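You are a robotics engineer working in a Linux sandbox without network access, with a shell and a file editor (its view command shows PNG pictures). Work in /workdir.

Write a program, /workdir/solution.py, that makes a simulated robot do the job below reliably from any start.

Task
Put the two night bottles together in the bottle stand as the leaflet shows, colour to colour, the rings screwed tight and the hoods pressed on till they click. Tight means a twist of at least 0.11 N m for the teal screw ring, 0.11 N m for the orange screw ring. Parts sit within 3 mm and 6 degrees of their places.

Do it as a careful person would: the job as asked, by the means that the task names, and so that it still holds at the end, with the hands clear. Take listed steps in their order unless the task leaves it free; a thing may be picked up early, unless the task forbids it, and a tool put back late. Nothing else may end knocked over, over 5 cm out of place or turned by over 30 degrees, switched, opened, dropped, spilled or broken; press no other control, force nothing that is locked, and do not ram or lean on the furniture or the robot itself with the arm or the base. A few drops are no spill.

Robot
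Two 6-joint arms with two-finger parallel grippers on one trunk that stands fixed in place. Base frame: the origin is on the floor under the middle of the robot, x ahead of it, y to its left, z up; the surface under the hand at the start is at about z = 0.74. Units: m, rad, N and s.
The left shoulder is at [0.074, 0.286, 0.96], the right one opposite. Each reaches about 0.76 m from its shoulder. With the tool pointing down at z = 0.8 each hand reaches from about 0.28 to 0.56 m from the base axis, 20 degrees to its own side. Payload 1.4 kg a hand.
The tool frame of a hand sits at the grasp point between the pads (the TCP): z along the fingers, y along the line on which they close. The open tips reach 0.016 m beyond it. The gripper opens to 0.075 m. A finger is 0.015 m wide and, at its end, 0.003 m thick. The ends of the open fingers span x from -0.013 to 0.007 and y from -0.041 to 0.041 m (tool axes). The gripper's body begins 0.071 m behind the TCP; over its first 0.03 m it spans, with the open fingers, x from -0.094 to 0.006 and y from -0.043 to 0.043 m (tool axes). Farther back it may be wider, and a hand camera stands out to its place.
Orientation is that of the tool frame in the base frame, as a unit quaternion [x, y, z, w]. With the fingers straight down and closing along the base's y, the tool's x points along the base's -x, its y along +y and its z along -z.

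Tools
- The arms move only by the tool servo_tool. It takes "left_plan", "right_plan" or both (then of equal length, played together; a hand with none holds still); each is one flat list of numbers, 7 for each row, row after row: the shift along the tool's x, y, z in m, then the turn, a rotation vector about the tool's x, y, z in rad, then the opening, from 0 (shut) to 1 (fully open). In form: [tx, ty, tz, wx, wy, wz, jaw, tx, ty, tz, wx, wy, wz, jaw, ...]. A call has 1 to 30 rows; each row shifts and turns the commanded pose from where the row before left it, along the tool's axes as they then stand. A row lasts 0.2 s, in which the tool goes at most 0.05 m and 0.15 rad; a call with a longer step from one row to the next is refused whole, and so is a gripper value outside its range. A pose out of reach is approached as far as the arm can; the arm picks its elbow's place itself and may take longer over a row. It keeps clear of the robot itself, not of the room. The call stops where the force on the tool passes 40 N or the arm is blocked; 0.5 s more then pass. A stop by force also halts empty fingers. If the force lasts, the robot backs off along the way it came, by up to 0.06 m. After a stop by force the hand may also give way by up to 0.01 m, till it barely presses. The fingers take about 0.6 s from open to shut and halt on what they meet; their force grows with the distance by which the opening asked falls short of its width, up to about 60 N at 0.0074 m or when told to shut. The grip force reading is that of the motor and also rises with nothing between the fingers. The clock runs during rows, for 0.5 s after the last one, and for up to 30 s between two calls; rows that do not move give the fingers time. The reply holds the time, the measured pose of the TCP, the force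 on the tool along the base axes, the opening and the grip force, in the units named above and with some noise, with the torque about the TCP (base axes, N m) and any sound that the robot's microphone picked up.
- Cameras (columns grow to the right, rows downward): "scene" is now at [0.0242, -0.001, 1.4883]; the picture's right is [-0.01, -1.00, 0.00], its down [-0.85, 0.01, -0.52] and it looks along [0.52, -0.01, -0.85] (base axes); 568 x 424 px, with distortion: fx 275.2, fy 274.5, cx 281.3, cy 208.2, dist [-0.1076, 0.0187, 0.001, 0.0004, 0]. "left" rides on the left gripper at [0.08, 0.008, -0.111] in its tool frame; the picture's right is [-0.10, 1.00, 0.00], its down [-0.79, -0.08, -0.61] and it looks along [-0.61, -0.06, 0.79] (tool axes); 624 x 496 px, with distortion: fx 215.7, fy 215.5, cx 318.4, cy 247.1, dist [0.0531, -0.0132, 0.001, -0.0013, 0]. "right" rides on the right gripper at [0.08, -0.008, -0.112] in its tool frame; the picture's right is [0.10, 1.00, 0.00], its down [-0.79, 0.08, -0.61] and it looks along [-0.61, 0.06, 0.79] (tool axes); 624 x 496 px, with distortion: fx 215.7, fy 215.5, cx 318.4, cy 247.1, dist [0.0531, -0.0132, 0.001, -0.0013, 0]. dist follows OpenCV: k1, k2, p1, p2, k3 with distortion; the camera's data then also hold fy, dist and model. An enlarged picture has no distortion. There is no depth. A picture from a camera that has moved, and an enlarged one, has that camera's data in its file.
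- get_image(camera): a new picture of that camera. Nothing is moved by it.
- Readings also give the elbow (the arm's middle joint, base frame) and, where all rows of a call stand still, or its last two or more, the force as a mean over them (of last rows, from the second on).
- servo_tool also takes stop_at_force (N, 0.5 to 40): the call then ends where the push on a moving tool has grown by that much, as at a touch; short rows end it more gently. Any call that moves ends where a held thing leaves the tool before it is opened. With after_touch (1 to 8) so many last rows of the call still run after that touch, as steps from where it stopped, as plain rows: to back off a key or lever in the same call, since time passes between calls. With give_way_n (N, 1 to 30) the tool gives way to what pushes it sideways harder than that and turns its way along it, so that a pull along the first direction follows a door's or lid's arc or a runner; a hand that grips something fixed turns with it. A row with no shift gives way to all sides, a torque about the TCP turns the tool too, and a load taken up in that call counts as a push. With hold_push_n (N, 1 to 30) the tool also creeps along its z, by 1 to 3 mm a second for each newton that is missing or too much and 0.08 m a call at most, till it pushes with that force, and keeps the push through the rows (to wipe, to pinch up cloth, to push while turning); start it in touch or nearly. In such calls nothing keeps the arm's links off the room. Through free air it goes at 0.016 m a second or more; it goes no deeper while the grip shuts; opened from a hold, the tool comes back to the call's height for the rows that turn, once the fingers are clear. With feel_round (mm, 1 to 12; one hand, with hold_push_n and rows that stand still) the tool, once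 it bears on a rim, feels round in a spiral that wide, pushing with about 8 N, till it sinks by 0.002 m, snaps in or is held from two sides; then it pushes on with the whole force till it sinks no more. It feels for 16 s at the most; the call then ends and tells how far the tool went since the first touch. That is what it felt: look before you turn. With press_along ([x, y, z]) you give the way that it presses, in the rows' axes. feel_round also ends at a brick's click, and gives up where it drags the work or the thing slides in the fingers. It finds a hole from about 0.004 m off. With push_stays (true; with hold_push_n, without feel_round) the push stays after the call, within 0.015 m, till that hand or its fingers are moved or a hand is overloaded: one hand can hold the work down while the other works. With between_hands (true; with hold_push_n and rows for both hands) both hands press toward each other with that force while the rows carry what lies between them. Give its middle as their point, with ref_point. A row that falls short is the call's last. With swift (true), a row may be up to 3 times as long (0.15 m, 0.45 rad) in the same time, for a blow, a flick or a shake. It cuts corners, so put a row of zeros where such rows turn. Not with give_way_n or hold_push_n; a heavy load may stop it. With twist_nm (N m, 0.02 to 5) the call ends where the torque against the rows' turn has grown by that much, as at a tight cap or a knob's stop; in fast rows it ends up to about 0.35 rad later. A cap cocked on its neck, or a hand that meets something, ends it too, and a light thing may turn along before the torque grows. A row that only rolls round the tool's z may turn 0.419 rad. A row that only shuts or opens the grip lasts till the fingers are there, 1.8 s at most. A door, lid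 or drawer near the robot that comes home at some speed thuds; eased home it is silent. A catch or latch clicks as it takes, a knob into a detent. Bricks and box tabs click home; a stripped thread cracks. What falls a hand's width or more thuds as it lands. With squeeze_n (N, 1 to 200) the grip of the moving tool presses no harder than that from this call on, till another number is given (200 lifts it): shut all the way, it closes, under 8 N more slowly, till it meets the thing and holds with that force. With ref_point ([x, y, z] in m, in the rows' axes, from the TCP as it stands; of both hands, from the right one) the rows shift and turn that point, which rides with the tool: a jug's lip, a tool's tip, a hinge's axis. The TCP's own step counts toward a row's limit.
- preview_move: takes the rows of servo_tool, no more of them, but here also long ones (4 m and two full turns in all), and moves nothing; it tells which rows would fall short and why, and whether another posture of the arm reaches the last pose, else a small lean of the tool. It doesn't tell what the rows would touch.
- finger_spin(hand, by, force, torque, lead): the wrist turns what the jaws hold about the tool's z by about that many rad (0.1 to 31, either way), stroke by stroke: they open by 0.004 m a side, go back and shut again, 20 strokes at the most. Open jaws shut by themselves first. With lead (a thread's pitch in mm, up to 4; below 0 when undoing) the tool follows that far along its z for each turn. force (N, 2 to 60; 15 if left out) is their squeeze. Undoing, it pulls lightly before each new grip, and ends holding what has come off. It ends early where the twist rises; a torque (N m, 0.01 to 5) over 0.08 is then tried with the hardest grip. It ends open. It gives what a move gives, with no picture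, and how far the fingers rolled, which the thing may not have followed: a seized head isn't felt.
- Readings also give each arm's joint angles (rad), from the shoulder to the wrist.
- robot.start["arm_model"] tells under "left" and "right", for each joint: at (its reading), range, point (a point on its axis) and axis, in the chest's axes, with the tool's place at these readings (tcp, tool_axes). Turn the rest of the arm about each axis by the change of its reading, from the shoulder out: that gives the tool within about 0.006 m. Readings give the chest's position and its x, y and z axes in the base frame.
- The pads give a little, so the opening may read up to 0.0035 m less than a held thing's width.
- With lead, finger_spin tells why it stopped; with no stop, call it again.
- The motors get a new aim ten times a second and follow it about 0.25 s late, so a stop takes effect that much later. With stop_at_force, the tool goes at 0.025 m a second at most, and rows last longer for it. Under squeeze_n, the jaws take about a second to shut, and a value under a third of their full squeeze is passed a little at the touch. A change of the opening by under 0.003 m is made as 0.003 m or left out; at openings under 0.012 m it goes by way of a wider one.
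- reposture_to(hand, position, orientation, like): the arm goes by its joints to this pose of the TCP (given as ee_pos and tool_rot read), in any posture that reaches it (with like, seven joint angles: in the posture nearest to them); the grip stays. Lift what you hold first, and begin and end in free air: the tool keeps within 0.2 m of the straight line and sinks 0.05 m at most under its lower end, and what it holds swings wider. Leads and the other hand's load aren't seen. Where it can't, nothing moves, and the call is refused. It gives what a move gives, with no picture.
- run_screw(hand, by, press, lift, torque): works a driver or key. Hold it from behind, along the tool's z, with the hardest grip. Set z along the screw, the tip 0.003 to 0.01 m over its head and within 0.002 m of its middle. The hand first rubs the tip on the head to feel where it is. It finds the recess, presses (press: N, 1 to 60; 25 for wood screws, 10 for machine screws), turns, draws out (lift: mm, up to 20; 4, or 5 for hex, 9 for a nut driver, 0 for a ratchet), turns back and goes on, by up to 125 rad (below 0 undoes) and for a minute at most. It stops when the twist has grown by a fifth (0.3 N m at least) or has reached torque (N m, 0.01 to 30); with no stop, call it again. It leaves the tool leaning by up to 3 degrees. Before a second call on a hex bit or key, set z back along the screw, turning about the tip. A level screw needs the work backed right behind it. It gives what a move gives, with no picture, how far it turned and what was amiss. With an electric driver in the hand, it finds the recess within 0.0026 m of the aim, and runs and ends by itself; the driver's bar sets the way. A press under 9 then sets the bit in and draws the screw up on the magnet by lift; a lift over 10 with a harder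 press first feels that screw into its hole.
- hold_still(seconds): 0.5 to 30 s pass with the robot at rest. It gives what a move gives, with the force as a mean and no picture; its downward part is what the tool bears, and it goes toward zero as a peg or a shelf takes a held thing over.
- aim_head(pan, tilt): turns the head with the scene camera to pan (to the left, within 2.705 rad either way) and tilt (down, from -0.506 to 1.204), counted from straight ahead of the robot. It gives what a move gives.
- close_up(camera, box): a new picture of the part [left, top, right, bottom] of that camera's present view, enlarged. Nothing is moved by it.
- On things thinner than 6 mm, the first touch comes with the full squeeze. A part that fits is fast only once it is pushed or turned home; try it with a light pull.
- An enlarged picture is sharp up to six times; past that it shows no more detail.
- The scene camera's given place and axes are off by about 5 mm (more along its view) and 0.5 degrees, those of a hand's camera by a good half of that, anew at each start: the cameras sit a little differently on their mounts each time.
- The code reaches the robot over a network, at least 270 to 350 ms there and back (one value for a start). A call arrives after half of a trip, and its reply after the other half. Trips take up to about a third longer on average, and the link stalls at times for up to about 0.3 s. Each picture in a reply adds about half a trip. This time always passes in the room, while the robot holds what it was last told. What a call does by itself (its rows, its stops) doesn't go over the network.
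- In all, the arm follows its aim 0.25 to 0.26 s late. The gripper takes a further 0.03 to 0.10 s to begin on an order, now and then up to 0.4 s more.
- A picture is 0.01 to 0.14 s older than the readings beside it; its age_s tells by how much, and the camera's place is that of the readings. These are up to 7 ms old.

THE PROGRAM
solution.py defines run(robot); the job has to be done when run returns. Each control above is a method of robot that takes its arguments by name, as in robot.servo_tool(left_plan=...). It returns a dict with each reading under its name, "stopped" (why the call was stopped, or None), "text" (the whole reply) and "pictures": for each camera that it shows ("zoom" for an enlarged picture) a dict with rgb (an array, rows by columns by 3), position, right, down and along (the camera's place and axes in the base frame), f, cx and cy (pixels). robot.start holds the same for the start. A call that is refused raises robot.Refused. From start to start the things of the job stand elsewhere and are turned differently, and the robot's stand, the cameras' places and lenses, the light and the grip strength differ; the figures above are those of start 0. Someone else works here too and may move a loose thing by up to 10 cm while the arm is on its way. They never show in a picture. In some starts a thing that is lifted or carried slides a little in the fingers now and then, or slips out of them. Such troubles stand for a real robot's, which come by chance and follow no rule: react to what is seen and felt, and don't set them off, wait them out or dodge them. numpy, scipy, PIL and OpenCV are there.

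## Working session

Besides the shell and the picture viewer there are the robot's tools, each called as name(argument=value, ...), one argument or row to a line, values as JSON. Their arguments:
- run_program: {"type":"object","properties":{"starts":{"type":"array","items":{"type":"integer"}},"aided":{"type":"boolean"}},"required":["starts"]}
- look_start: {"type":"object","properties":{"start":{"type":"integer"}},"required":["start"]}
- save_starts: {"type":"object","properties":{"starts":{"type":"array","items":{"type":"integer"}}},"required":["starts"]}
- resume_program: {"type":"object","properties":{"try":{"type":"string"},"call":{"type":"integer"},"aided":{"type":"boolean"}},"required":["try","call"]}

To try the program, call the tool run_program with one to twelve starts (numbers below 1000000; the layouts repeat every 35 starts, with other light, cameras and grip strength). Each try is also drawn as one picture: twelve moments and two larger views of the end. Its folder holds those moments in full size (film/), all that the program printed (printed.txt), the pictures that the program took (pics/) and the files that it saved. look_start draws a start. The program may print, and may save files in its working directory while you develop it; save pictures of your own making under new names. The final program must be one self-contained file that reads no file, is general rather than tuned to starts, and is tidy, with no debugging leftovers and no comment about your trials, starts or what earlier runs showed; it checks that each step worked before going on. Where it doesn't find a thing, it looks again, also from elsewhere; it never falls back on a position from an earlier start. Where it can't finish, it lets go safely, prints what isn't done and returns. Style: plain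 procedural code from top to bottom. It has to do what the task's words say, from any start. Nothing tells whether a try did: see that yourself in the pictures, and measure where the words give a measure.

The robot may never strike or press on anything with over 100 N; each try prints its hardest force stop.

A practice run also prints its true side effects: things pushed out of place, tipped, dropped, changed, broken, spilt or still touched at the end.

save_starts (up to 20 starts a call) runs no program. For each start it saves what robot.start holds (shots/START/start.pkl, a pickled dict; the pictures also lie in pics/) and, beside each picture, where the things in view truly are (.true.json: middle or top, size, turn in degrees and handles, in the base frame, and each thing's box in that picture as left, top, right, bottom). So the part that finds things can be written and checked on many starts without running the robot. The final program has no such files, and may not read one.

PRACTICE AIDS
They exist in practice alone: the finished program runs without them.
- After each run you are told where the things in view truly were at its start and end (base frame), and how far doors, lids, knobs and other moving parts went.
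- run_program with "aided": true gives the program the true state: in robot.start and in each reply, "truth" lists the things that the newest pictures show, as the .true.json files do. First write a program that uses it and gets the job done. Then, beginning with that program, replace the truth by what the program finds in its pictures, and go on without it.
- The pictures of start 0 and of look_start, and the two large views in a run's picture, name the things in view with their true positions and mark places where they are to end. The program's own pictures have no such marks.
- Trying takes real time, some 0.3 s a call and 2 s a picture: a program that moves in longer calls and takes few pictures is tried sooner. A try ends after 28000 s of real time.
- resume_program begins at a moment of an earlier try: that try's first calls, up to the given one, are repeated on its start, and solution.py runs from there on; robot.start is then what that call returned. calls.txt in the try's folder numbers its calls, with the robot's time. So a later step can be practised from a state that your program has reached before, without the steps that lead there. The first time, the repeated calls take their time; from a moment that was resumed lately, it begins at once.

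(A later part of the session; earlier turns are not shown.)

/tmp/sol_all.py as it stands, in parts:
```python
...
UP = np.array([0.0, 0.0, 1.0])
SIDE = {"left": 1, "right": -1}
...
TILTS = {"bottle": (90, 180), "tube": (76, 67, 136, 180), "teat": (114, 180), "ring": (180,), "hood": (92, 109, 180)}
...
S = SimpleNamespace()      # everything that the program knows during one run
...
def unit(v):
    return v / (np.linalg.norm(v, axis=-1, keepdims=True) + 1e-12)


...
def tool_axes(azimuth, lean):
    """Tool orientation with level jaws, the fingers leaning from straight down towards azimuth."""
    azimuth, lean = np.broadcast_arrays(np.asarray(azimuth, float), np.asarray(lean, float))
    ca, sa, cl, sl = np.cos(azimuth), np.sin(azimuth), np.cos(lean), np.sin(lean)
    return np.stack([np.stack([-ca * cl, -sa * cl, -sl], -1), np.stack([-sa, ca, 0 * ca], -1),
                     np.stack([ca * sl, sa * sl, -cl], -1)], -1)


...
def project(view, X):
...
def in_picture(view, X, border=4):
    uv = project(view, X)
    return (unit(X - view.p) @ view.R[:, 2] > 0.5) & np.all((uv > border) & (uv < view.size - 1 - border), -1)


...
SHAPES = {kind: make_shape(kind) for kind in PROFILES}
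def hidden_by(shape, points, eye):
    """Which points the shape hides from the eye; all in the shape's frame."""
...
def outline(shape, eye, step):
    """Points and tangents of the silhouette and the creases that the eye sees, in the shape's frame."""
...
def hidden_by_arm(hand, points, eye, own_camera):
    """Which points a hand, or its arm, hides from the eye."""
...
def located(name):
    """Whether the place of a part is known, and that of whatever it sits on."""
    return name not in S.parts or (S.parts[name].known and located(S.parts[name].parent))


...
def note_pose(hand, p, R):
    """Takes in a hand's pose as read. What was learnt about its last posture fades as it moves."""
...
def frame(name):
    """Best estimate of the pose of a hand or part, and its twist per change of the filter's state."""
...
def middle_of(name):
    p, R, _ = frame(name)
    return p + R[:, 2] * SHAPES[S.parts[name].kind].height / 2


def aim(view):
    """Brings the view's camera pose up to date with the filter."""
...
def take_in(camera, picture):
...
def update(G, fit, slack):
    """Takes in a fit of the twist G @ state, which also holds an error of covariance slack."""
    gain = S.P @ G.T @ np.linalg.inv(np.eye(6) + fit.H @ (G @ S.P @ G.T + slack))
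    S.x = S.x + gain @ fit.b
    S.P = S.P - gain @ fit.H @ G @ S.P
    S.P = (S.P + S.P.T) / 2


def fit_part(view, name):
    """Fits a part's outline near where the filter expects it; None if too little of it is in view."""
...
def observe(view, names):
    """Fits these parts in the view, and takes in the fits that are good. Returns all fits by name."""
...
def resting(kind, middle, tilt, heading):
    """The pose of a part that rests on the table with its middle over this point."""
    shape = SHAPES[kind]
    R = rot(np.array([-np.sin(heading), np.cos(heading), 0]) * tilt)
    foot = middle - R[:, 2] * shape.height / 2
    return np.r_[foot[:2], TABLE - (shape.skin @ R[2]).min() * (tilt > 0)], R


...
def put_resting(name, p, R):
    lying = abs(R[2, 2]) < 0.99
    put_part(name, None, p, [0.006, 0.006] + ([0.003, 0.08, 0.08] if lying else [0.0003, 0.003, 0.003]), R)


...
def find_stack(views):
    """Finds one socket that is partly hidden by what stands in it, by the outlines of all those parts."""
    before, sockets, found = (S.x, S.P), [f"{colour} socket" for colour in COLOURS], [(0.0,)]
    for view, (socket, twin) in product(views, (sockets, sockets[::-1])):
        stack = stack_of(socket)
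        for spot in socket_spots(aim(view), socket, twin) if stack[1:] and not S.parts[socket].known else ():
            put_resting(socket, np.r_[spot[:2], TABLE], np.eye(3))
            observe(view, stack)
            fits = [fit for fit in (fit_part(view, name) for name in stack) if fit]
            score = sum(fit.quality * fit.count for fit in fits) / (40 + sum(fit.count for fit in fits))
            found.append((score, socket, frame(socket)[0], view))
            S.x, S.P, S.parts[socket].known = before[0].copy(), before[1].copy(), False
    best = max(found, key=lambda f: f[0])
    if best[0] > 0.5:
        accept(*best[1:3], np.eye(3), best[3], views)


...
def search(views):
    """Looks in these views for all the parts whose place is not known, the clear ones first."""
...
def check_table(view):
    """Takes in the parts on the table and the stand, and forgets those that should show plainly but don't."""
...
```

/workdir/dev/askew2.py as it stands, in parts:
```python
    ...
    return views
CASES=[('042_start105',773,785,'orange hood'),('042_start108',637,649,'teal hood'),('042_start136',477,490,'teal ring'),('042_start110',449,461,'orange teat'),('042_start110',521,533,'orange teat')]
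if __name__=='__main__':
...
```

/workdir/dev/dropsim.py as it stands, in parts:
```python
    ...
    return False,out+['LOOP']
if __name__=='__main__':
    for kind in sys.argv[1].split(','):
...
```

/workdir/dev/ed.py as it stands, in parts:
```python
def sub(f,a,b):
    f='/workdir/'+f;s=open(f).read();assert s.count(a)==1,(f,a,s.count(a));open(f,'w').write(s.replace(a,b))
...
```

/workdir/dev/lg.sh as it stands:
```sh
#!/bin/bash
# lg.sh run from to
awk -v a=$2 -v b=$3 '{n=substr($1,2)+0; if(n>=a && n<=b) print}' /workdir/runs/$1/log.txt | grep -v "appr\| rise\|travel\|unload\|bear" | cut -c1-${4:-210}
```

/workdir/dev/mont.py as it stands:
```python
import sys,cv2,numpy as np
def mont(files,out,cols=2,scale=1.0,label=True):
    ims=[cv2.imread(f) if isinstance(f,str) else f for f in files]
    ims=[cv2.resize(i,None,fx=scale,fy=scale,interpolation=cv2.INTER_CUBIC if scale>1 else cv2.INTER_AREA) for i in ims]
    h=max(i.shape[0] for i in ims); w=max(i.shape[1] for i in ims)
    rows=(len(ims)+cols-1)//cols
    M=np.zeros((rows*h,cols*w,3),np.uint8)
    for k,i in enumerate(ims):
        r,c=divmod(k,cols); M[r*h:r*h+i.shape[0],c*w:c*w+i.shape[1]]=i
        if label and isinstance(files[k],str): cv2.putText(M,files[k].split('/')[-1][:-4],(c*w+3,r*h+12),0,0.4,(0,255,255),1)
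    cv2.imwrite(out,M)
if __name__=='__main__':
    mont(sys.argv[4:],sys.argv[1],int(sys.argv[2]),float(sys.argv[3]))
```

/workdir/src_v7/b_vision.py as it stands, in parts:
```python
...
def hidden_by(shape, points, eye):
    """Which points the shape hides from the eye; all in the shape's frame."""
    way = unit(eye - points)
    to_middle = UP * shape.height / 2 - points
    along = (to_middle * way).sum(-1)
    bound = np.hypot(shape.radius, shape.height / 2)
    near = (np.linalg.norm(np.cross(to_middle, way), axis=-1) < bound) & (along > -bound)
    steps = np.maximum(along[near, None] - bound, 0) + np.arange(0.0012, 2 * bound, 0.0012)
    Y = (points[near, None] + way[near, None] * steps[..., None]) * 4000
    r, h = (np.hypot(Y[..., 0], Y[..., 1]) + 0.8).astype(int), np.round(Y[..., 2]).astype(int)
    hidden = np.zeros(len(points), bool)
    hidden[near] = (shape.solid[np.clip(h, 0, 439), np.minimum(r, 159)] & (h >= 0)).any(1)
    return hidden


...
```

```bash
cd /workdir; cat > dev/off.py <<'E'
import sys;sys.path.insert(0,'/workdir/dev')
from load import *
from mont import mont
import re
def pic(run,k):
    f=glob.glob(f'/workdir/runs/{run}/pics/{k:03d}_*.json')[0]
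    p=json.load(open(f));p['rgb']=cv2.imread(f[:-5]+'.png')[...,::-1].copy();return p
def restore(run,n):
    S.__dict__.update(pickle.load(open(f'/workdir/runs/{run}/state_{n}.pkl','rb')))
def cam_of(run,k):
    t=open(f'/workdir/runs/{run}/texts.txt').read()
    return re.search(rf"^#{k} \w+ {{'camera': '(\w+)'",t,re.M).group(1)
def view_at(run,k):
    return take_in(cam_of(run,k),pic(run,k))
E
cat > dev/b148.py <<'E'
from off import *
R='050_start148';restore(R,790)
n='teal hood'
put_resting(n,*resting('hood',np.array([.612,-.111,.768]),np.radians(109),0))
restore(R,769)
print({k:(np.round(middle_of(k),3)) for k in S.parts if located(k)})
for h in SIDE: note_pose(h,np.array([0.25,0.5*SIDE[h],1.0]),tool_axes(0,0))
S.reply['right_opening']=0.0749
for k in (779,785,788):
    v=view_at(R,k);p,Rr,_=frame(n)
    shape=SHAPES['hood']
    pts,tg=outline(shape,np.linalg.solve(Rr,v.p-p),0.003);pts=p+pts@Rr.T
    print(k,len(pts),'cam',v.p,'hand',frame('right')[0],'inpic',in_picture(v,pts).mean())
    for o,part in S.parts.items():
        if o!=n and located(o):
            po,Ro,_=frame(o);h=hidden_by(SHAPES[part.kind],(pts-po)@Ro,(v.p-po)@Ro)
            if h.any(): print(' hidden by',o,h.mean())
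    for h in SIDE: print(' ',h,hidden_by_arm(h,pts,v.p,h=='right').mean())
E
cd dev; python b148.py
```

```text
{'teal socket': array([ 0.357, -0.105,  0.759]), 'teal bottle': array([ 0.358, -0.105,  0.803]), 'teal tube': array([ 0.358, -0.105,  0.826]), 'teal teat': array([ 0.358, -0.105,  0.873]), 'teal ring': array([ 0.358, -0.105,  0.851]), 'teal hood': array([ 0.609, -0.11 ,  0.767]), 'teal sleeve': array([ 0.569, -0.039,  0.777]), 'orange socket': array([ 0.4  , -0.003,  0.759]), 'orange bottle': array([ 0.399, -0.003,  0.803]), 'orange tube': array([ 0.399, -0.003,  0.825]), 'orange teat': array([ 0.399, -0.003,  0.873]), 'orange ring': array([ 0.399, -0.003,  0.851]), 'orange sleeve': array([0.573, 0.028, 0.777])}Traceback (most recent call last):
  File "/workdir/dev/b148.py", line 10, in <module>
    v=view_at(R,k);p,Rr,_=frame(n)
  File "/workdir/dev/off.py", line 14, in view_at
    return take_in(cam_of(run,k),pic(run,k))
                                 ~~~^^^^^^^
  File "/workdir/dev/off.py", line 6, in pic
    f=glob.glob(f'/workdir/runs/{run}/pics/{k:03d}_*.json')[0]
      ~~~~~~~~~~~~~~~~~~~~~~~~~~~~~~~~~~~~~~~~~~~~~~~~~~~~~^^^
IndexError: list index out of range
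```

```bash
cd /workdir; ls runs/050_start148/pics | grep json | tr '\n' ' ' | tail -c 900; echo; ls runs/050_start148/pics | wc -l; ls runs/050_start148 | head -20; df -h /workdir | tail -1; for s in 140 141 142 143 144 145 146; do ls runs/050_start$s/pics | tail -1; done
```

```text
on 827_right.json 828_zoom.json 829_zoom.json 834_scene.json 835_zoom.json 836_zoom.json 837_zoom.json 838_zoom.json 839_zoom.json 841_right.json 847_zoom.json 850_zoom.json 854_scene.json 855_zoom.json 856_zoom.json 857_zoom.json 858_zoom.json 859_zoom.json 861_right.json 867_zoom.json 870_zoom.json 874_scene.json 875_zoom.json 876_zoom.json 877_zoom.json 878_zoom.json 879_zoom.json 881_right.json 887_zoom.json 891_zoom.json 894_zoom.json 901_right.json 903_left.json 904_zoom.json 905_zoom.json 913_zoom.json 914_zoom.json 924_zoom.json 925_zoom.json 936_right.json 943_zoom.json 946_zoom.json 950_scene.json 951_zoom.json 952_zoom.json 953_zoom.json 954_zoom.json 956_right.json 963_zoom.json 966_zoom.json 970_scene.json 971_zoom.json 972_zoom.json 973_zoom.json 974_zoom.json 976_right.json 983_zoom.json 987_scene.json 988_zoom.json 989_zoom.json 990_zoom.json 991_zoom.json 993_right.json 
546
calls.txt
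film
film.png
log.txt
o011.jpg
o013.jpg
o015.jpg
o019.jpg
o023.jpg
o030.jpg
o032.jpg
o033.jpg
o034.jpg
o042.jpg
o043.jpg
o055.jpg
o056.jpg
o060.jpg
o061.jpg
o066.jpg
/dev/vda        252G   14G   68G  17% /
995_zoom.png
998_zoom.png
991_zoom.png
498_zoom.png
972_zoom.png
513_zoom.png
999_zoom.png
```

```bash
cd /workdir; sed -n 770,792p runs/050_start148/calls.txt | cut -c1-150; ls runs/050_start148/pics | grep json | tr '\n' ' ' | cut -c1-2500; echo; grep -E "^#[0-9]+ (get_image|close_up)" runs/050_start148/texts.txt | awk '{print $1}' | tr '\n' ' ' | cut -c1-1500
```

```text
770 1706.6 s servo_tool
771 1712.7 s servo_tool
772 1713.0 s get_image
773 1713.7 s close_up
774 1714.2 s close_up
775 1714.7 s close_up
776 1717.2 s close_up
777 1720.6 s close_up
778 1753.0 s servo_tool
779 1753.4 s get_image
780 1755.9 s servo_tool
781 1758.2 s servo_tool
782 1760.5 s servo_tool
783 1762.7 s servo_tool
784 1764.9 s servo_tool
785 1765.3 s close_up
786 1767.9 s servo_tool
787 1770.1 s servo_tool
788 1770.5 s close_up
789 1773.3 s servo_tool
790 1776.2 s servo_tool
791 1781.9 s servo_tool
792 1782.2 s get_image
000_left.json 000_right.json 000_scene.json 003_zoom.json 006_zoom.json 009_scene.json 010_zoom.json 011_zoom.json 012_zoom.json 015_left.json 017_zoom.json 022_zoom.json 027_zoom.json 037_left.json 040_right.json 041_zoom.json 042_zoom.json 053_zoom.json 054_zoom.json 070_zoom.json 071_zoom.json 076_zoom.json 077_zoom.json 084_right.json 089_zoom.json 093_zoom.json 098_zoom.json 1000_zoom.json 1003_zoom.json 1007_zoom.json 1019_right.json 1021_left.json 1022_zoom.json 1023_zoom.json 1034_zoom.json 1035_zoom.json 1044_zoom.json 1045_zoom.json 1056_zoom.json 1057_zoom.json 108_right.json 110_left.json 111_zoom.json 112_zoom.json 121_zoom.json 122_zoom.json 136_zoom.json 137_zoom.json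 141_zoom.json 142_zoom.json 146_right.json 148_zoom.json 153_zoom.json 156_zoom.json 165_right.json 167_left.json 168_zoom.json 170_zoom.json 181_zoom.json 182_zoom.json 192_zoom.json 193_zoom.json 196_zoom.json 197_zoom.json 202_left.json 204_zoom.json 207_zoom.json 212_zoom.json 225_left.json 228_right.json 229_zoom.json 230_zoom.json 242_zoom.json 243_zoom.json 252_zoom.json 253_zoom.json 257_zoom.json 258_zoom.json 262_right.json 270_zoom.json 273_zoom.json 279_zoom.json 294_scene.json 295_zoom.json 296_zoom.json 297_zoom.json 298_zoom.json 300_left.json 306_zoom.json 310_zoom.json 314_zoom.json 329_scene.json 330_zoom.json 331_zoom.json 332_zoom.json 333_zoom.json 335_right.json 343_zoom.json 346_zoom.json 350_zoom.json 358_right.json 359_zoom.json 378_scene.json 379_zoom.json 380_zoom.json 381_zoom.json 382_zoom.json 384_right.json 390_zoom.json 394_zoom.json 397_zoom.json 405_right.json 407_left.json 408_zoom.json 409_zoom.json 419_zoom.json 420_zoom.json 429_zoom.json 430_zoom.json 433_zoom.json 434_zoom.json 440_left.json 446_zoom.json 449_zoom.json 453_zoom.json 462_left.json 464_right.json 465_zoom.json 466_zoom.json 467_zoom.json 468_zoom.json 480_zoom.json 481_zoom.json 484_zoom.json 485_zoom.json 488_left.json 494_zoom.json 498_zoom.json 502_zoom.json 510_left.json 512_right.json 513_zoom.json 514_zoom.json 528_zoom.json 529_zoom.json 538_zoom.json 539_zoom.json 542_zoom.json 543_zoom.json 549_right.json 551_left.json 557_zoom.json 558_zoom.json 574_zoom.json 575_zoom.json 590_zoom.json 591_zoom.json 607_zoom.json 608_zoom.json 613_right.json 619_zoom.json 622_zoom.json 625_zoom.json 639_scene.json 640_zoom.json 641_zoom.json 642_zoom.json 644_right.json 650_zoom.json 653_zoom.json 656_zoom.json 662_right.json 664_left.json 665_zoom.json 666_zoom.json 675_zoom.jso

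#3 #5 #8 #9 #10 #11 #13 #15 #19 #23 #30 #32 #33 #34 #42 #43 #55 #56 #60 #61 #66 #70 #73 #77 #85 #87 #88 #89 #96 #97 #109 #110 #114 #115 #118 #120 #124 #127 #135 #137 #138 #139 #149 #150 #159 #160 #163 #164 #168 #170 #173 #177 #189 #191 #192 #193 #204 #205 #214 #215 #218 #219 #223 #230 #233 #238 #252 #253 #254 #255 #256 #258 #264 #267 #271 #285 #286 #287 #288 #289 #291 #298 #301 #305 #312 #313 #331 #332 #333 #334 #335 #337 #343 #346 #349 #357 #359 #360 #361 #370 #371 #380 #381 #384 #385 #390 #396 #399 #403 #411 #413 #414 #415 #416 #417 #428 #429 #432 #433 #436 #442 #446 #450 #457 #459 #460 #461 #475 #476 #484 #485 #488 #489 #495 #497 #502 #503 #519 #520 #534 #535 #550 #551 #556 #562 #565 #568 #581 #582 #583 #584 #586 #592 #595 #598 #604 #606 #607 #608 #616 #617 #624 #625 #628 #629 #632 #634 #639 #640 #655 #656 #671 #672 #688 #689 #695 #701 #704 #708 #723 #724 #725 #726 #727 #729 #735 #739 #743 #757 #758 #759 #760 #761 #763 #765 #766 #767 #772 #773 #774 #775 #776 #777 #779 #785 #788 #792 #793 #794 #795 #796 #797 #799 #805 #808 #812 #813 #814 #815 #816 #817 #819 #825 #829 #832 #839 #841 #842 #843 #851 #852 #861 #862 #873 #880 #883 #887 #888 #889 #890 #891 #893 #900 #903 #907 #908 #909 #910 #911 #913 #920 #924 #925 #926 #927 #928 #930 #937 #940 #944 #956 #958 #959 #960 #970 #971 #980 #981 #992 #993 
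```

```bash
cd /workdir; cat > dev/off.py <<'E'
import sys;sys.path.insert(0,'/workdir/dev')
from load import *
from mont import mont
import re,functools
@functools.cache
def index(run):
    t=open(f'/workdir/runs/{run}/texts.txt').read()
    calls=re.findall(r"^#(\d+) (?:get_image|close_up) \{'camera': '(\w+)'",t,re.M)
    files=sorted((f for f in glob.glob(f'/workdir/runs/{run}/pics/*.json') if not os.path.basename(f).startswith('000')),key=lambda f:int(os.path.basename(f).split('_')[0]))
    assert len(calls)==len(files),(len(calls),len(files))
    return {int(n):(c,f) for (n,c),f in zip(calls,files)}
def pic(run,k):
    f=index(run)[k][1]
    p=json.load(open(f));p['rgb']=cv2.imread(f[:-5]+'.png')[...,::-1].copy();return p
def restore(run,n):
    S.__dict__.update(pickle.load(open(f'/workdir/runs/{run}/state_{n}.pkl','rb')))
def view_at(run,k):
    return take_in(index(run)[k][0],pic(run,k))
def parked():
    for h in SIDE: note_pose(h,np.array([0.25,0.5*SIDE[h],1.0]),tool_axes(0,0))
E
cd dev; python b148.py
```

```text
{'teal socket': array([ 0.357, -0.105,  0.759]), 'teal bottle': array([ 0.358, -0.105,  0.803]), 'teal tube': array([ 0.358, -0.105,  0.826]), 'teal teat': array([ 0.358, -0.105,  0.873]), 'teal ring': array([ 0.358, -0.105,  0.851]), 'teal hood': array([ 0.609, -0.11 ,  0.767]), 'teal sleeve': array([ 0.569, -0.039,  0.777]), 'orange socket': array([ 0.4  , -0.003,  0.759]), 'orange bottle': array([ 0.399, -0.003,  0.803]), 'orange tube': array([ 0.399, -0.003,  0.825]), 'orange teat': array([ 0.399, -0.003,  0.873]), 'orange ring': array([ 0.399, -0.003,  0.851]), 'orange sleeve': array([0.573, 0.028, 0.777])}
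779 141 cam [ 0.4779 -0.0486  0.8886] hand [ 0.5955 -0.1189  0.8826] inpic 0.9078014184397163
  left 0.0
  right 0.0
785 136 cam [ 0.4824 -0.0485  0.8228] hand [ 0.5987 -0.1212  0.8184] inpic 1.0
 hidden by orange bottle 0.6911764705882353
 hidden by orange tube 0.3088235294117647
 hidden by orange teat 0.25
 hidden by orange ring 0.5588235294117647
  left 0.0
  right 0.0
788 136 cam [ 0.4863 -0.0414  0.7996] hand [ 0.603  -0.1134  0.7951] inpic 1.0
 hidden by orange bottle 0.8235294117647058
 hidden by orange tube 0.27205882352941174
 hidden by orange ring 0.13970588235294118
  left 0.0
  right 0.0
```

```bash
cd /workdir/dev; python - <<'E'
from ed import *
sub('src/b_vision.py','''    way = unit(eye - points)
    to_middle = UP * shape.height / 2 - points
''','''    way, length = unit(eye - points), np.linalg.norm(eye - points, axis=-1)
    to_middle = UP * shape.height / 2 - points
''')
sub('src/b_vision.py','''    hidden[near] = (shape.solid[np.clip(h, 0, 439), np.minimum(r, 159)] & (h >= 0)).any(1)
''','''    hidden[near] = (shape.solid[np.clip(h, 0, 439), np.minimum(r, 159)] & (h >= 0) & (steps < length[near, None])).any(1)
''')
E
python b148.py; for s in 140 143 146 141 142; do echo == $s; grep -n -E "DROP|found|PRINT" ../runs/050_start$s/log.txt | tail -n +14 | cut -c1-150 | head -40; done
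```

```text
{'teal socket': array([ 0.357, -0.105,  0.759]), 'teal bottle': array([ 0.358, -0.105,  0.803]), 'teal tube': array([ 0.358, -0.105,  0.826]), 'teal teat': array([ 0.358, -0.105,  0.873]), 'teal ring': array([ 0.358, -0.105,  0.851]), 'teal hood': array([ 0.609, -0.11 ,  0.767]), 'teal sleeve': array([ 0.569, -0.039,  0.777]), 'orange socket': array([ 0.4  , -0.003,  0.759]), 'orange bottle': array([ 0.399, -0.003,  0.803]), 'orange tube': array([ 0.399, -0.003,  0.825]), 'orange teat': array([ 0.399, -0.003,  0.873]), 'orange ring': array([ 0.399, -0.003,  0.851]), 'orange sleeve': array([0.573, 0.028, 0.777])}
779 141 cam [ 0.4779 -0.0486  0.8886] hand [ 0.5955 -0.1189  0.8826] inpic 0.9078014184397163
  left 0.0
  right 0.0
785 136 cam [ 0.4824 -0.0485  0.8228] hand [ 0.5987 -0.1212  0.8184] inpic 1.0
  left 0.0
  right 0.0
788 136 cam [ 0.4863 -0.0414  0.7996] hand [ 0.603  -0.1134  0.7951] inpic 1.0
  left 0.0
  right 0.0
== 140
24:#11   found orange sleeve [615.5, -10.6, 777.0] tilt 0 
46:#41 PRINT the right hand stopped in row 7 (right hand): the held thing left the tool; the commanded pose is now the measured one
213:#296 DROP teal teat [450.1, 117.3, 919.3]
216:#298 PRINT practice drop of the teal teat
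232:#313 PRINT the teal teat is not on its tube
239:#321   found teal teat [401.5, 216.0, 752.1] tilt 115 true [404, 212, 753] t116 est-true [-2.5, 4.0, -0.9]
255:#343 DROP orange teat [425.5, -99.9, 914.8]
258:#345 PRINT practice drop of the orange teat
275:#361 PRINT the orange teat is not on its tube
282:#369   found orange teat [447.8, -88.8, 752.4] tilt 115 true [451, -95, 752] t115 est-true [-3.2, 6.2, 0.4]
315:#419   found teal teat [420.7, 360.9, 752.5] tilt 114 true [424, 358, 752] t115 est-true [-3.3, 2.9, 0.5]
346:#464   found orange teat [363.0, -220.6, 751.9] tilt 116 true [365, -226, 752] t116 est-true [-2.0, 5.4, -0.1]
591:#835 DROP teal hood [525.3, 112.3, 950.6]
594:#837 PRINT practice drop of the teal hood
603:#846   found teal hood [521.9, 112.7, 767.0] tilt 0 true [530, 108, 767] t0 est-true [-8.1, 4.7, -0.0]
618:#869 DROP orange hood [558.1, -257.1, 919.1]
621:#871 PRINT practice drop of the orange hood
630:#880   found orange hood [462.1, -264.6, 767.0] tilt 0 true [455, -266, 767] t180 est-true [7.1, 1.4, -0.0]
681:#952 PRINT the orange hood is not where it should be
687:#959   found orange hood [462.3, -264.6, 767.0] tilt 0 true [455, -266, 767] t180 est-true [7.3, 1.4, -0.0]
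694:#967 PRINT the orange hood is not where it should be
700:#974   found orange hood [462.5, -264.6, 767.0] tilt 0 true [455, -266, 767] t180 est-true [7.5, 1.4, -0.0]
707:#982 PRINT the orange hood is not where it should be
713:#989   found orange hood [462.6, -264.5, 767.0] tilt 0 true [455, -266, 767] t180 est-true [7.6, 1.5, -0.0]
720:#997 PRINT the orange hood is not where it should be
726:#1004   found orange hood [462.8, -264.5, 767.0] tilt 0 true [455, -266, 767] t180 est-true [7.8, 1.5, -0.0]
733:#1012 PRINT the orange hood is not where it should be
739:#1019   found orange hood [463.0, -264.5, 767.0] tilt 0 true [455, -266, 767] t180 est-true [8.0, 1.5, -0.0]
746:#1027 PRINT the orange hood is not where it should be
752:#1034   found orange hood [463.1, -264.4, 767.0] tilt 0 true [455, -266, 767] t180 est-true [8.1, 1.6, -0.0]
759:#1043 PRINT the orange hood is not where it should be
765:#1050   found orange hood [463.2, -264.4, 767.0] tilt 0 true [455, -266, 767] t180 est-true [8.2, 1.6, -0.0]
772:#1058 PRINT the orange hood is not where it should be
778:#1065   found orange hood [463.4, -264.4, 767.0] tilt 0 true [455, -266, 767] t180 est-true [8.4, 1.6, -0.0]
785:#1073 PRINT the orange hood is not where it should be
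787:#1076 PRINT Not done: teal hood, orange hood
== 143
24:#11   found orange teat [626.3, 110.5, 759.0] tilt 0 true [628, 99, 759] t0 est-true [-1.7, 11.5, -0.0]
168:#228 DROP teal teat [455.1, -183.8, 911.8]
171:#230 PRINT practice drop of the teal teat
180:#239   found orange ring [403.3, -196.8, 748.5] tilt 0 true [400, -206, 748] t0 est-true [3.3, 9.2, 0.5]
181:#239   found teal teat [344.5, -226.9, 759.0] tilt 0 true [340, -235, 759] t0 est-true [4.5, 8.1, -0.0]
196:#261 DROP orange teat [470.3, -17.5, 916.9]
199:#263 PRINT practice drop of the orange teat
215:#278 PRINT the orange teat is not on its tube
222:#286   found orange teat [595.5, 52.2, 759.0] tilt 0 true [599, 42, 753] t116 est-true [-3.5, 10.2, 6.0]
263:#343 PRINT the orange teat is not where it should be
269:#350   found orange teat [595.6, 52.1, 759.0] tilt 0 true [599, 42, 753] t116 est-true [-3.4, 10.1, 6.0]
276:#359 PRINT the orange teat is not where it should be
282:#366   found orange teat [595.5, 52.1, 759.0] tilt 0 true [599, 42, 753] t116 est-true [-3.5, 10.1, 6.0]
289:#374 PRINT the orange teat is not where it should be
295:#381   found orange teat [595.4, 52.2, 759.0] tilt 0 true [599, 42, 753] t116 est-true [-3.6, 10.2, 6.0]
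302:#389 PRINT the orange teat is not where it should be
308:#396   found orange teat [595.3, 52.2, 759.0] tilt 0 true [599, 42, 753] t116 est-true [-3.7, 10.2, 6.0]
315:#404 PRINT the orange teat is not where it should be
321:#411   found orange teat [595.4, 52.2, 759.0] tilt 0 true [599, 42, 753] t116 est-true [-3.6, 10.2, 6.0]
328:#420 PRINT the orange teat is not where it should be
334:#427   found orange teat [595.3, 52.2, 759.0] tilt 0 true [599, 42, 753] t116 est-true [-3.7, 10.2, 6.0]
341:#435 PRINT the orange teat is not where it should be
347:#442   found orange teat [595.2, 52.3, 759.0] tilt 0 true [599, 42, 753] t116 est-true [-3.8, 10.3, 6.0]
354:#451 PRINT the orange teat is not where it should be
356:#454 PRINT Not done: orange teat, teal ring, orange ring, teal hood, orange hood
== 146
24:#11   found orange ring [453.3, -285.7, 748.5] tilt 0 true [445, -286, 748] t0 est-true [8.3, 0.3, 0.5]
178:#262 DROP teal teat [460.8, -157.6, 907.5]
181:#264 PRINT practice drop of the teal teat
190:#273   found teal teat [461.6, -158.6, 759.0] tilt 0 true [456, -159, 759] t0 est-true [5.6, 0.4, -0.0]
205:#295 DROP orange teat [398.7, 104.3, 912.3]
208:#297 PRINT practice drop of the orange teat
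217:#306   found orange teat [450.3, 83.4, 759.0] tilt 0 true [445, 75, 752] t115 est-true [5.3, 8.4, 7.0]
256:#360 PRINT the orange teat is not where it should be
262:#367   found orange teat [450.0, 83.6, 759.0] tilt 0 true [445, 75, 752] t115 est-true [5.0, 8.6, 7.0]
269:#375 PRINT the orange teat is not where it should be
275:#382   found orange teat [450.0, 83.5, 759.0] tilt 0 true [445, 75, 752] t115 est-true [5.0, 8.5, 7.0]
282:#390 PRINT the orange teat is not where it should be
288:#397   found orange teat [450.2, 83.4, 759.0] tilt 0 true [445, 75, 752] t115 est-true [5.2, 8.4, 7.0]
295:#405 PRINT the orange teat is not where it should be
301:#412   found orange teat [449.8, 83.4, 759.0] tilt 0 true [445, 75, 752] t115 est-true [4.8, 8.4, 7.0]
308:#420 PRINT the orange teat is not where it should be
314:#427   found orange teat [449.8, 83.4, 759.0] tilt 0 true [445, 75, 752] t115 est-true [4.8, 8.4, 7.0]
321:#435 PRINT the orange teat is not where it should be
327:#442   found orange teat [450.9, 74.1, 752.0] tilt 116 true [445, 75, 752] t115 est-true [5.9, -0.9, 0.0]
357:#485   found orange teat [407.4, 381.9, 753.7] tilt 109 true [402, 386, 752] t116 est-true [5.4, -4.1, 1.7]
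557:#778 PRINT the teal hood slipped out of the left hand
566:#788   found teal hood [190.0, 213.2, 767.0] tilt 0 true [180, 207, 771] t146 est-true [10.0, 6.2, -4.0]
585:#821 DROP orange hood [537.3, -131.4, 938.2]
588:#823 PRINT practice drop of the orange hood
597:#832   found orange hood [534.1, -129.4, 767.0] tilt 0 true [535, -130, 767] t0 est-true [-0.9, 0.6, 0.0]
604:#840 PRINT the teal hood is not where it should be
610:#847   found teal hood [186.4, 211.3, 767.0] tilt 0 true [178, 207, 772] t142 est-true [8.4, 4.3, -5.0]
629:#876 PRINT no longer in the same place: teal hood
637:#884   found teal hood [212.0, 210.6, 767.0] tilt 0 true [198, 200, 768] t176 est-true [14.0, 10.6, -1.0]
654:#907   found orange hood [415.3, -300.2, 767.0] tilt 0 true [535, -130, 767] t0 est-true [-119.7, -170.2, 0.0]
669:#928 DROP teal hood [274.9, 95.6, 910.1]
672:#930 PRINT practice drop of the teal hood
681:#939   found teal hood [371.7, 139.1, 767.0] tilt 0 true [368, 141, 767] t0 est-true [3.7, -1.9, 0.0]
769:#1056 PRINT Both bottles are put together.
== 141
24:#11   found orange sleeve [580.9, 90.3, 777.0] tilt 0 
178:#261 DROP teal teat [374.5, -30.4, 923.3]
181:#263 PRINT practice drop of the teal teat
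190:#272   found teal teat [366.0, -14.4, 759.0] tilt 0 true [358, -19, 759] t0 est-true [8.0, 4.6, -0.0]
205:#293 DROP orange teat [466.5, 75.6, 925.2]
208:#295 PRINT practice drop of the orange teat
224:#310 PRINT the orange teat is not on its tube
231:#318   found orange teat [458.2, 110.8, 759.0] tilt 0 true [448, 117, 753] t116 est-true [10.2, -6.2, 6.0]
269:#369 PRINT the orange teat is not where it should be
275:#376   found orange teat [455.3, 121.4, 751.7] tilt 116 true [448, 117, 753] t116 est-true [7.3, 4.4, -1.3]
305:#419   found orange teat [305.4, 283.4, 752.2] tilt 115 true [298, 280, 753] t116 est-true [7.4, 3.4, -0.8]
514:#732 DROP teal hood [495.9, 319.1, 908.8]
517:#734 PRINT practice drop of the teal hood
526:#743   found teal hood [491.3, 317.0, 767.0] tilt 0 true [486, 314, 767] t0 est-true [5.3, 3.0, -0.0]
541:#764 DROP orange hood [464.6, -234.7, 923.1]
544:#766 PRINT practice drop of the orange hood
553:#775   found orange hood [370.2, -273.5, 767.0] tilt 179 true [366, -286, 769] t165 est-true [4.2, 12.5, -2.0]
625:#876   found orange hood [438.1, -267.6, 767.4] tilt 108 true [430, -275, 768] t109 est-true [8.1, 7.4, -0.6]
675:#944 PRINT Both bottles are put together.
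== 142
24:#11   found orange sleeve [608.9, 120.5, 777.0] tilt 0 
175:#255 DROP teal teat [536.8, 471.0, 897.8]
178:#257 PRINT practice drop of the teal teat
187:#266   found teal teat [529.6, 465.7, 759.0] tilt 0 true [540, 480, 759] t0 est-true [-10.4, -14.3, -0.0]
202:#288 DROP orange teat [414.2, -80.1, 897.3]
205:#290 PRINT practice drop of the orange teat
214:#299   found orange teat [413.2, -77.0, 759.0] tilt 0 true [424, -68, 759] t0 est-true [-10.8, -9.0, 0.0]
485:#700 DROP teal hood [459.3, 253.6, 942.9]
488:#702 PRINT practice drop of the teal hood
497:#711   found teal hood [667.1, 504.0, 767.0] tilt 0 true [668, 508, 767] t180 est-true [-0.9, -4.0, -0.0]
512:#732 DROP orange hood [522.7, -28.2, 955.8]
515:#734 PRINT practice drop of the orange hood
531:#749 PRINT the orange hood is not where it should be
538:#757   found orange hood [532.6, -361.4, 766.9] tilt 110 true [546, -353, 768] t109 est-true [-13.4, -8.4, -1.1]
546:#766 PRINT the teal hood is not where it should be
552:#773   found teal hood [656.7, 493.2, 767.0] tilt 179 true [668, 508, 767] t180 est-true [-11.3, -14.8, -0.0]
583:#821   found teal hood [307.3, 88.3, 766.4] tilt 109 true [316, 97, 768] t109 est-true [-8.7, -8.7, -1.6]
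614:#868   found orange hood [334.7, -201.6, 767.0] tilt 108 true [346, -194, 767] t108 est-true [-11.3, -7.6, 0.0]
711:#1006 PRINT Both bottles are put together.
```

```bash
cd /workdir/dev; for a in "140 880 965" "143 286 345" "146 306 362" "141 318 372" "142 757 770"; do set -- $a; echo == $1; ./lg.sh 050_start$1 $2 $3 170 | grep -E "pick|look |CHECKP|PRINT|found"; done
```

```text
== 140
#880   found orange hood [462.1, -264.6, 767.0] tilt 0 true [455, -266, 767] t180 est-true [7.1, 1.4, -0.0]
#880 pick teal hood left hood lean 20 az 330 cost 0.8 open 75.0
#888  look 0.625 teal hood thoo:0.62/0 x  [-0.1, -0.3] true [530, 108, 767] t0 est-true [-6.3, 6.2, -0.1]
#892  look 0.6423357664233577 teal hood thoo:0.64/0 x  [-0.2, -0.3] true [530, 108, 767] t0 est-true [-6.3, 5.9, -0.2]
#897  look 0.6086956521739131 teal hood thoo:0.61/0 x  [-0.2, -0.3] true [530, 108, 767] t0 est-true [-6.2, 5.9, -0.2]
#907  look 0.7317073170731707 teal hood tsoc:0.73/1 tbot:0.79/2 ttea:0.58/1 trin:0.65/0 thoo:0.73/2 | trin:0.55/2 thoo:0.57/1 x [11.7, -0.0, 28.4] [-0.1, -1.1] true [386,
#916  look 0.7272727272727273 teal hood tsoc:0.78/1 tbot:0.74/2 trin:0.68/0 thoo:0.73/4 | trin:0.82/1 thoo:0.54/0 x [12.2, -0.0, 28.1] [-0.1, -0.4] true [392, 80, 902] t1
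#932  look 0.7083333333333334 teal hood tsoc:0.82/1 tbot:0.71/3 trin:0.86/0 thoo:0.71/1 | tbot:0.64/0 trin:0.92/1 thoo:0.58/1 x [12.6, -0.0, 27.8] [-0.0, 1.2] true [393, 
#942 CHECKPOINT next teal hood t 2170.7 cpu 221
#942 pick orange hood right hood lean 10 az 10 cost 0.5 open 75.0
#952  look 0.0 orange hood ohoo:0.23/3! x  [-0.0, 0.0] true [455, -266, 767] t180 est-true [4.4, 7.5, 0.2]
#952 PRINT the orange hood is not where it should be
#954 CHECKPOINT next teal hood t 2203.5 cpu 223
#959   found orange hood [462.3, -264.6, 767.0] tilt 0 true [455, -266, 767] t180 est-true [7.3, 1.4, -0.0]
#959 pick orange hood right hood lean 10 az 10 cost 0.5 open 75.0
== 143
#286   found orange teat [595.5, 52.2, 759.0] tilt 0 true [599, 42, 753] t116 est-true [-3.5, 10.2, 6.0]
#286 pick teal teat right teat lean 0 az 10 cost 0.3 open 56.0
#294  look 0.6866836459569218 teal teat ttea:0.69/0 x  [-0.0, 0.5] true [340, -235, 759] t0 est-true [4.4, 8.6, -0.1]
#297  look 0.6552636208789941 teal teat ttea:0.66/0 x  [0.0, 0.6] true [340, -235, 759] t0 est-true [4.4, 8.6, -0.1]
#301  look 0.6457670339998307 teal teat ttea:0.65/0 x  [0.1, 0.6] true [340, -235, 759] t0 est-true [4.4, 8.6, -0.1]
#317  look 0.7892092874351503 teal teat tsoc:0.96/4 tbot:0.63/4 ttub:0.81/5 ttea:0.79/0 | tsoc:0.89/3 tbot:0.73/6 ttub:0.65/1 ttea:0.69/1 x [2.0, -0.0, 19.6] [-0.2, -0.9]
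#319  look 0.7922182300868379 teal teat tsoc:0.94/3 tbot:0.63/3 ttub:0.83/2 ttea:0.79/0 | tsoc:0.89/3 tbot:0.74/3 ttub:0.63/1 ttea:0.71/1 x [2.1, -0.1, 19.4] [-0.3, -1.0]
#328  look 0.9086359109835562 teal teat tsoc:0.96/4 tbot:0.61/1 ttea:0.91/0 | tsoc:0.90/1 tbot:0.75/4 ttub:0.63/3 ttea:0.59/0 x [2.2, -0.1, 19.2] [-0.2, -1.5] true [325, 
#332  look 0.8123109271819121 teal teat tsoc:0.96/2 tbot:0.58/3 ttub:0.98/0 ttea:0.81/0 | tsoc:0.89/3 tbot:0.76/2 ttub:0.68/4 ttea:0.61/0 x [0.4, -0.7, 100.9] [-0.1, 0.4]
#332 CHECKPOINT next orange teat t 718.1 cpu 76
#332 pick orange teat left teat lean 36 az 320 cost 1.9 open 56.0
#343  look 0.0 orange teat otea:0.18/2! x  [-0.0, -0.0] true [599, 42, 753] t116 est-true [-4.7, 5.7, 6.1]
#343 PRINT the orange teat is not where it should be
#345 CHECKPOINT next orange teat t 756.4 cpu 78
== 146
#306   found orange teat [450.3, 83.4, 759.0] tilt 0 true [445, 75, 752] t115 est-true [5.3, 8.4, 7.0]
#306 pick teal teat right teat lean 0 az 20 cost 0.4 open 56.0
#315  look 0.6414970795958452 teal teat ttea:0.64/0 x  [-0.0, 0.0] true [456, -159, 759] t0 est-true [4.7, 0.6, 0.0]
#318  look 0.6298283199651429 teal teat ttea:0.63/0 x  [-0.1, 0.1] true [456, -159, 759] t0 est-true [4.7, 0.7, -0.0]
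#322  look 0.6332701940372805 teal teat ttea:0.63/0 x  [-0.2, 0.1] true [456, -159, 759] t0 est-true [4.7, 0.7, -0.0]
#333  look 0.9211798463863177 teal teat tsoc:0.90/4 tbot:0.73/2 ttub:0.84/7 ttea:0.92/0 | tsoc:0.92/4 tbot:0.72/2 ttub:0.55/0 ttea:0.63/0 x [2.7, 0.1, 18.5] [-0.2, -0.9] 
#336  look 0.8176557315786341 teal teat tsoc:0.94/1 tbot:0.77/3 ttub:0.84/3 ttea:0.82/0 | tsoc:0.87/3 tbot:0.61/3 ttea:0.66/0 x [2.9, 0.0, 18.3] [-0.2, -1.0] true [333, -
#346  look 0.8292227966593883 teal teat tsoc:0.94/1 tbot:0.72/3 ttub:0.92/1 ttea:0.83/0 | tsoc:0.88/1 tbot:0.63/3 ttub:0.71/1 ttea:0.62/1 x [2.9, 0.0, 18.5] [-0.3, -0.8] 
#350  look 0.7147754640062756 teal teat tsoc:0.95/0 tbot:0.72/2 ttub:0.93/1 ttea:0.71/0 | tsoc:0.89/1 tbot:0.68/3 ttea:0.62/0 x [-0.1, -0.2, 101.1] [-0.3, 0.1] true [334,
#350 CHECKPOINT next orange teat t 745.6 cpu 64
#350 pick orange teat left teat lean 10 az 330 cost 0.5 open 56.0
#360  look 0.0 orange teat otea:0.23/0! x  [0.0, -0.0] true [445, 75, 752] t115 est-true [1.3, 2.8, 7.0]
#360 PRINT the orange teat is not where it should be
#362 CHECKPOINT next orange teat t 784.3 cpu 66
== 141
#318   found orange teat [458.2, 110.8, 759.0] tilt 0 true [448, 117, 753] t116 est-true [10.2, -6.2, 6.0]
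#318 pick teal teat left teat lean 10 az 260 cost 1.3 open 56.0
#326  look 0.5465004123467009 teal teat ttea:0.55/0 x  [-0.3, -0.3] true [358, -19, 759] t0 est-true [7.2, 4.4, 0.1]
#329  look 0.5643978948333552 teal teat ttea:0.56/1 x  [-0.1, -0.1] true [358, -19, 759] t0 est-true [7.2, 4.2, 0.1]
#332  look 0.5330399296101976 teal teat ttea:0.53/0 x  [-0.2, -0.2] true [358, -19, 759] t0 est-true [7.2, 4.2, 0.1]
#343  look 0.7851694984803461 teal teat tsoc:0.91/4 tbot:0.64/4 ttub:0.77/2 ttea:0.79/1 | tbot:0.55/5 ttub:0.48/3 ttea:0.46/4 x [6.0, 0.1, 20.6] [-0.0, -0.7] true [316, 9
#346  look 0.8237478742846797 teal teat tsoc:0.94/3 tbot:0.65/6 ttub:0.81/0 ttea:0.82/0 | tbot:0.60/9 ttub:0.69/2 ttea:0.73/1 x [4.7, 0.1, 20.2] [0.0, 0.0] true [317, 90,
#356  look 0.7852536076872488 teal teat tsoc:0.92/8 tbot:0.63/6 ttub:0.92/0 ttea:0.79/0 | tsoc:0.90/1 tbot:0.61/3 ttea:0.68/1 x [4.4, 0.1, 21.5] [0.2, 2.3] true [317, 90,
#360  look 0.8312655442304087 teal teat tsoc:0.93/4 tbot:0.60/4 ttub:0.96/1 ttea:0.83/0 | tsoc:0.90/2 tbot:0.62/1 ttub:0.81/0 ttea:0.66/0 x [-0.2, 0.9, 101.3] [0.3, 0.2] 
#360 CHECKPOINT next orange teat t 770.5 cpu 74
#360 pick orange teat left teat lean -15 az 70 cost 1.7 open 56.0
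#369  look 0.0 orange teat otea:0.23/1! x  [-0.0, 0.0] true [448, 117, 753] t116 est-true [3.4, -6.2, 6.1]
#369 PRINT the orange teat is not where it should be
#371 CHECKPOINT next orange teat t 801.8 cpu 77
== 142
#757   found orange hood [532.6, -361.4, 766.9] tilt 110 true [546, -353, 768] t109 est-true [-13.4, -8.4, -1.1]
#758 pick teal hood left hood lean 43 az 20 cost 2.2 open 75.0
#766  look 0.0 teal hood thoo:0.29/1! x  [0.0, 0.0] true [668, 508, 767] t180 est-true [0.8, -4.1, -0.0]
#766 PRINT the teal hood is not where it should be
#768 CHECKPOINT next teal hood t 1637.1 cpu 131
```

```bash
cd /workdir/dev; cat > rest1.py <<'E'
from off import *
def rests(name,view):
    part,middle=S.parts[name],middle_of(name);before=(S.x,S.P,part.R);out={}
    f=fit_part(view,name);out['now']=(f.quality if f else 0,)
    for tilt in (0,*TILTS[part.kind]):
        best=(0,)
        for heading in np.radians(np.arange(0,360 if np.sin(np.radians(tilt))>0.1 else 1,15)):
            S.x,S.P=before[0].copy(),before[1].copy()
            put_resting(name,*resting(part.kind,middle,np.radians(tilt),heading))
            f=observe(view,[name]).get(name)
            if f is None: continue
            g=fit_part(view,name) if f.good else f
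            if g is not None: best=max(best,(round(g.quality,2),round(f.quality,2),int(np.degrees(heading)),round(f.surprise,1),g.count))
        out[tilt]=best
    S.x,S.P,part.R=before
    return out
def replay(run,name,k):
    cps=sorted(int(f.split('_')[-1][:-4]) for f in glob.glob(f'/workdir/runs/{run}/state_*.pkl'))
    c=max(x for x in cps if x<k);restore(run,c);I=index(run)
    ks=[j for j in sorted(I) if c<j<=k];tiles=[]
    for h in SIDE: S.reply[h+'_opening']=0.075
    for j in ks:
        cam,f=I[j]
        if cam=='scene': parked()
        v=view_at(run,j)
        if f.endswith('scene.json'): tiles=[];S.whole['scene']=v;continue
        if j==k: return v
        if cam=='scene' and len(tiles)<3:
            tiles.append(v);check_table(v)
            if len(tiles)==3: search(tiles)
        elif cam=='scene' : check_table(v)
        elif not f.endswith('zoom.json'): check_table(v)
if __name__=='__main__':
  for run,name,k in (('140','orange hood',952),('143','orange teat',343),('146','orange teat',360),('141','orange teat',369),('142','teal hood',766),('140','teal hood',888),('143','teal teat',294),('141','teal teat',326),('146','teal teat',315)):
    run='050_start'+run;v=replay(run,name,k);t=time.time()
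    print(run,name,k,rests(name,v),'%.1fs'%(time.time()-t))
E
python rest1.py
```

```text
050_start140 orange hood 952 {'now': (np.float64(0.24307982698733074),), 0: (np.float64(0.27), np.float64(0.27), 0, np.float64(1.1), 274), 92: (np.float64(0.36), np.float64(0.35), 210, np.float64(6.5), 282), 109: (np.float64(0.36), np.float64(0.37), 14, np.float64(5.5), 257), 180: (np.float64(0.46), np.float64(0.43), 0, np.float64(10.5), 247)} 4.0s
050_start143 orange teat 343 {'now': (np.float64(0.19716280952422502),), 0: (np.float64(0.19), np.float64(0.19), 0, np.float64(1.7), 213), 114: (np.float64(0.75), np.float64(0.74), 0, np.float64(1.6), 166), 180: (np.float64(0.1), np.float64(0.1), 0, np.float64(8.6), 184)} 1.8s
050_start146 orange teat 360 {'now': (np.float64(0.2245863883387746),), 0: (np.float64(0.23), np.float64(0.23), 0, np.float64(1.6), 217), 114: (np.float64(0.71), np.float64(0.7), 345, np.float64(8.1), 148), 180: (np.float64(0.19), np.float64(0.19), 0, np.float64(9.0), 135)} 2.1s
050_start141 orange teat 369 {'now': (np.float64(0.2381629585595138),), 0: (np.float64(0.3), np.float64(0.3), 0, np.float64(1.8), 247), 114: (np.float64(0.74), np.float64(0.74), 59, np.float64(3.0), 178), 180: (np.float64(0.2), np.float64(0.2), 0, np.float64(2.3), 118)} 2.1s
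050_start142 teal hood 766 {'now': (np.float64(0.2586213528870509),), 0: (np.float64(0.25), np.float64(0.25), 0, np.float64(0.4), 280), 92: (np.float64(0.28), np.float64(0.28), 119, np.float64(0.2), 272), 109: (np.float64(0.34), np.float64(0.34), 180, np.float64(4.0), 278), 180: (np.float64(0.82), np.float64(0.72), 0, np.float64(3.3), 298)} 3.8s
050_start140 teal hood 888 {'now': (np.float64(0.624113475177305),), 0: (np.float64(0.62), np.float64(0.63), 0, np.float64(1.5), 282), 92: (np.float64(0.38), np.float64(0.36), 150, np.float64(8.0), 280), 109: (np.float64(0.34), np.float64(0.34), 135, np.float64(18.0), 282), 180: (np.float64(0.17), np.float64(0.17), 0, np.float64(6.0), 267)} 3.9s
050_start143 teal teat 294 {'now': (np.float64(0.685167207057373),), 0: (np.float64(0.68), np.float64(0.69), 0, np.float64(0.6), 217), 114: (np.float64(0.36), np.float64(0.37), 14, np.float64(2.5), 152), 180: (np.float64(0.14), np.float64(0.14), 0, np.float64(7.7), 124)} 2.0s
050_start141 teal teat 326 {'now': (np.float64(0.5241582667591693),), 0: (np.float64(0.55), np.float64(0.57), 0, np.float64(0.8), 217), 114: (np.float64(0.36), np.float64(0.34), 239, np.float64(2.7), 148), 180: (np.float64(0.1), np.float64(0.1), 0, np.float64(7.1), 139)} 2.1s
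050_start146 teal teat 315 {'now': (np.float64(0.6399614951107778),), 0: (np.float64(0.63), np.float64(0.64), 0, np.float64(0.1), 219), 114: (np.float64(0.36), np.float64(0.35), 29, np.float64(2.5), 150), 180: (np.float64(0.14), np.float64(0.14), 0, np.float64(5.6), 124)} 2.0s
```

```bash
cd /workdir/dev; cat > rest2.py <<'E'
from rest1 import *
from multiprocessing import Pool
def job(a):
    run,name,k=a;run='050_start'+run;v=replay(run,name,k)
    I=index(run);ks=[j for j in sorted(I) if j<=k][-3:]
    tiles=[view_at(run,j) for j in ks]
    for t in tiles: check_table(t)
    search(tiles)
    v=min(tiles,key=lambda t:np.linalg.norm(project(aim(t),middle_of(name))-t.size/2))
    r=rests(name,v)
    return run,name,k,{a:round(float(b[0]),2) for a,b in r.items()}
if __name__=='__main__':
  J=[('140','orange hood',880),('143','orange teat',286),('146','orange teat',306),('141','orange teat',318),('142','teal hood',711),('140','teal hood',846),('143','teal teat',239),('141','teal teat',272),('146','teal teat',273),('142','teal teat',266),('142','orange teat',299),('146','orange hood',832),('146','teal hood',939),('141','teal hood',743),('140','teal teat',321),('140','orange teat',369),('143','orange ring',239)]
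  with Pool(4) as p:
    for r in p.imap(job,J): print(r)
E
python rest2.py; nproc
```

```text
('050_start140', 'orange hood', 880, {'now': 0.58, 0: 0.57, 92: 0.8, 109: 0.68, 180: 0.71})
('050_start143', 'orange teat', 286, {'now': 0.52, 0: 0.56, 114: 1.0, 180: 0.66})
('050_start146', 'orange teat', 306, {'now': 0.43, 0: 0.39, 114: 0.87, 180: 0.58})
('050_start141', 'orange teat', 318, {'now': 0.54, 0: 0.6, 114: 0.83, 180: 0.69})
('050_start142', 'teal hood', 711, {'now': 0.49, 0: 0.5, 92: 0.63, 109: 0.63, 180: 0.64})
('050_start140', 'teal hood', 846, {'now': 0.69, 0: 0.7, 92: 0.68, 109: 0.7, 180: 0.48})
('050_start143', 'teal teat', 239, {'now': 0.89, 0: 0.89, 114: 0.81, 180: 0.89})
('050_start141', 'teal teat', 272, {'now': 0.84, 0: 0.85, 114: 0.85, 180: 0.85})
('050_start146', 'teal teat', 273, {'now': 0.87, 0: 0.89, 114: 0.8, 180: 0.66})
('050_start142', 'teal teat', 266, {'now': 0.84, 0: 0.84, 114: 0.72, 180: 0.48})
('050_start142', 'orange teat', 299, {'now': 0.9, 0: 0.9, 114: 0.86, 180: 0.85})
('050_start146', 'orange hood', 832, {'now': 0.8, 0: 0.8, 92: 0.77, 109: 0.79, 180: 0.41})
('050_start146', 'teal hood', 939, {'now': 0.66, 0: 0.65, 92: 0.54, 109: 0.7, 180: 0.55})
('050_start141', 'teal hood', 743, {'now': 0.63, 0: 0.63, 92: 0.72, 109: 0.65, 180: 0.47})
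('050_start140', 'teal teat', 321, {'now': 0.9, 0: 0.57, 114: 0.91, 180: 0.44})
('050_start140', 'orange teat', 369, {'now': 0.52, 0: 0.51, 114: 0.9, 180: 0.55})
('050_start143', 'orange ring', 239, {'now': 0.76, 0: 0.77, 180: 0.44})
2
```

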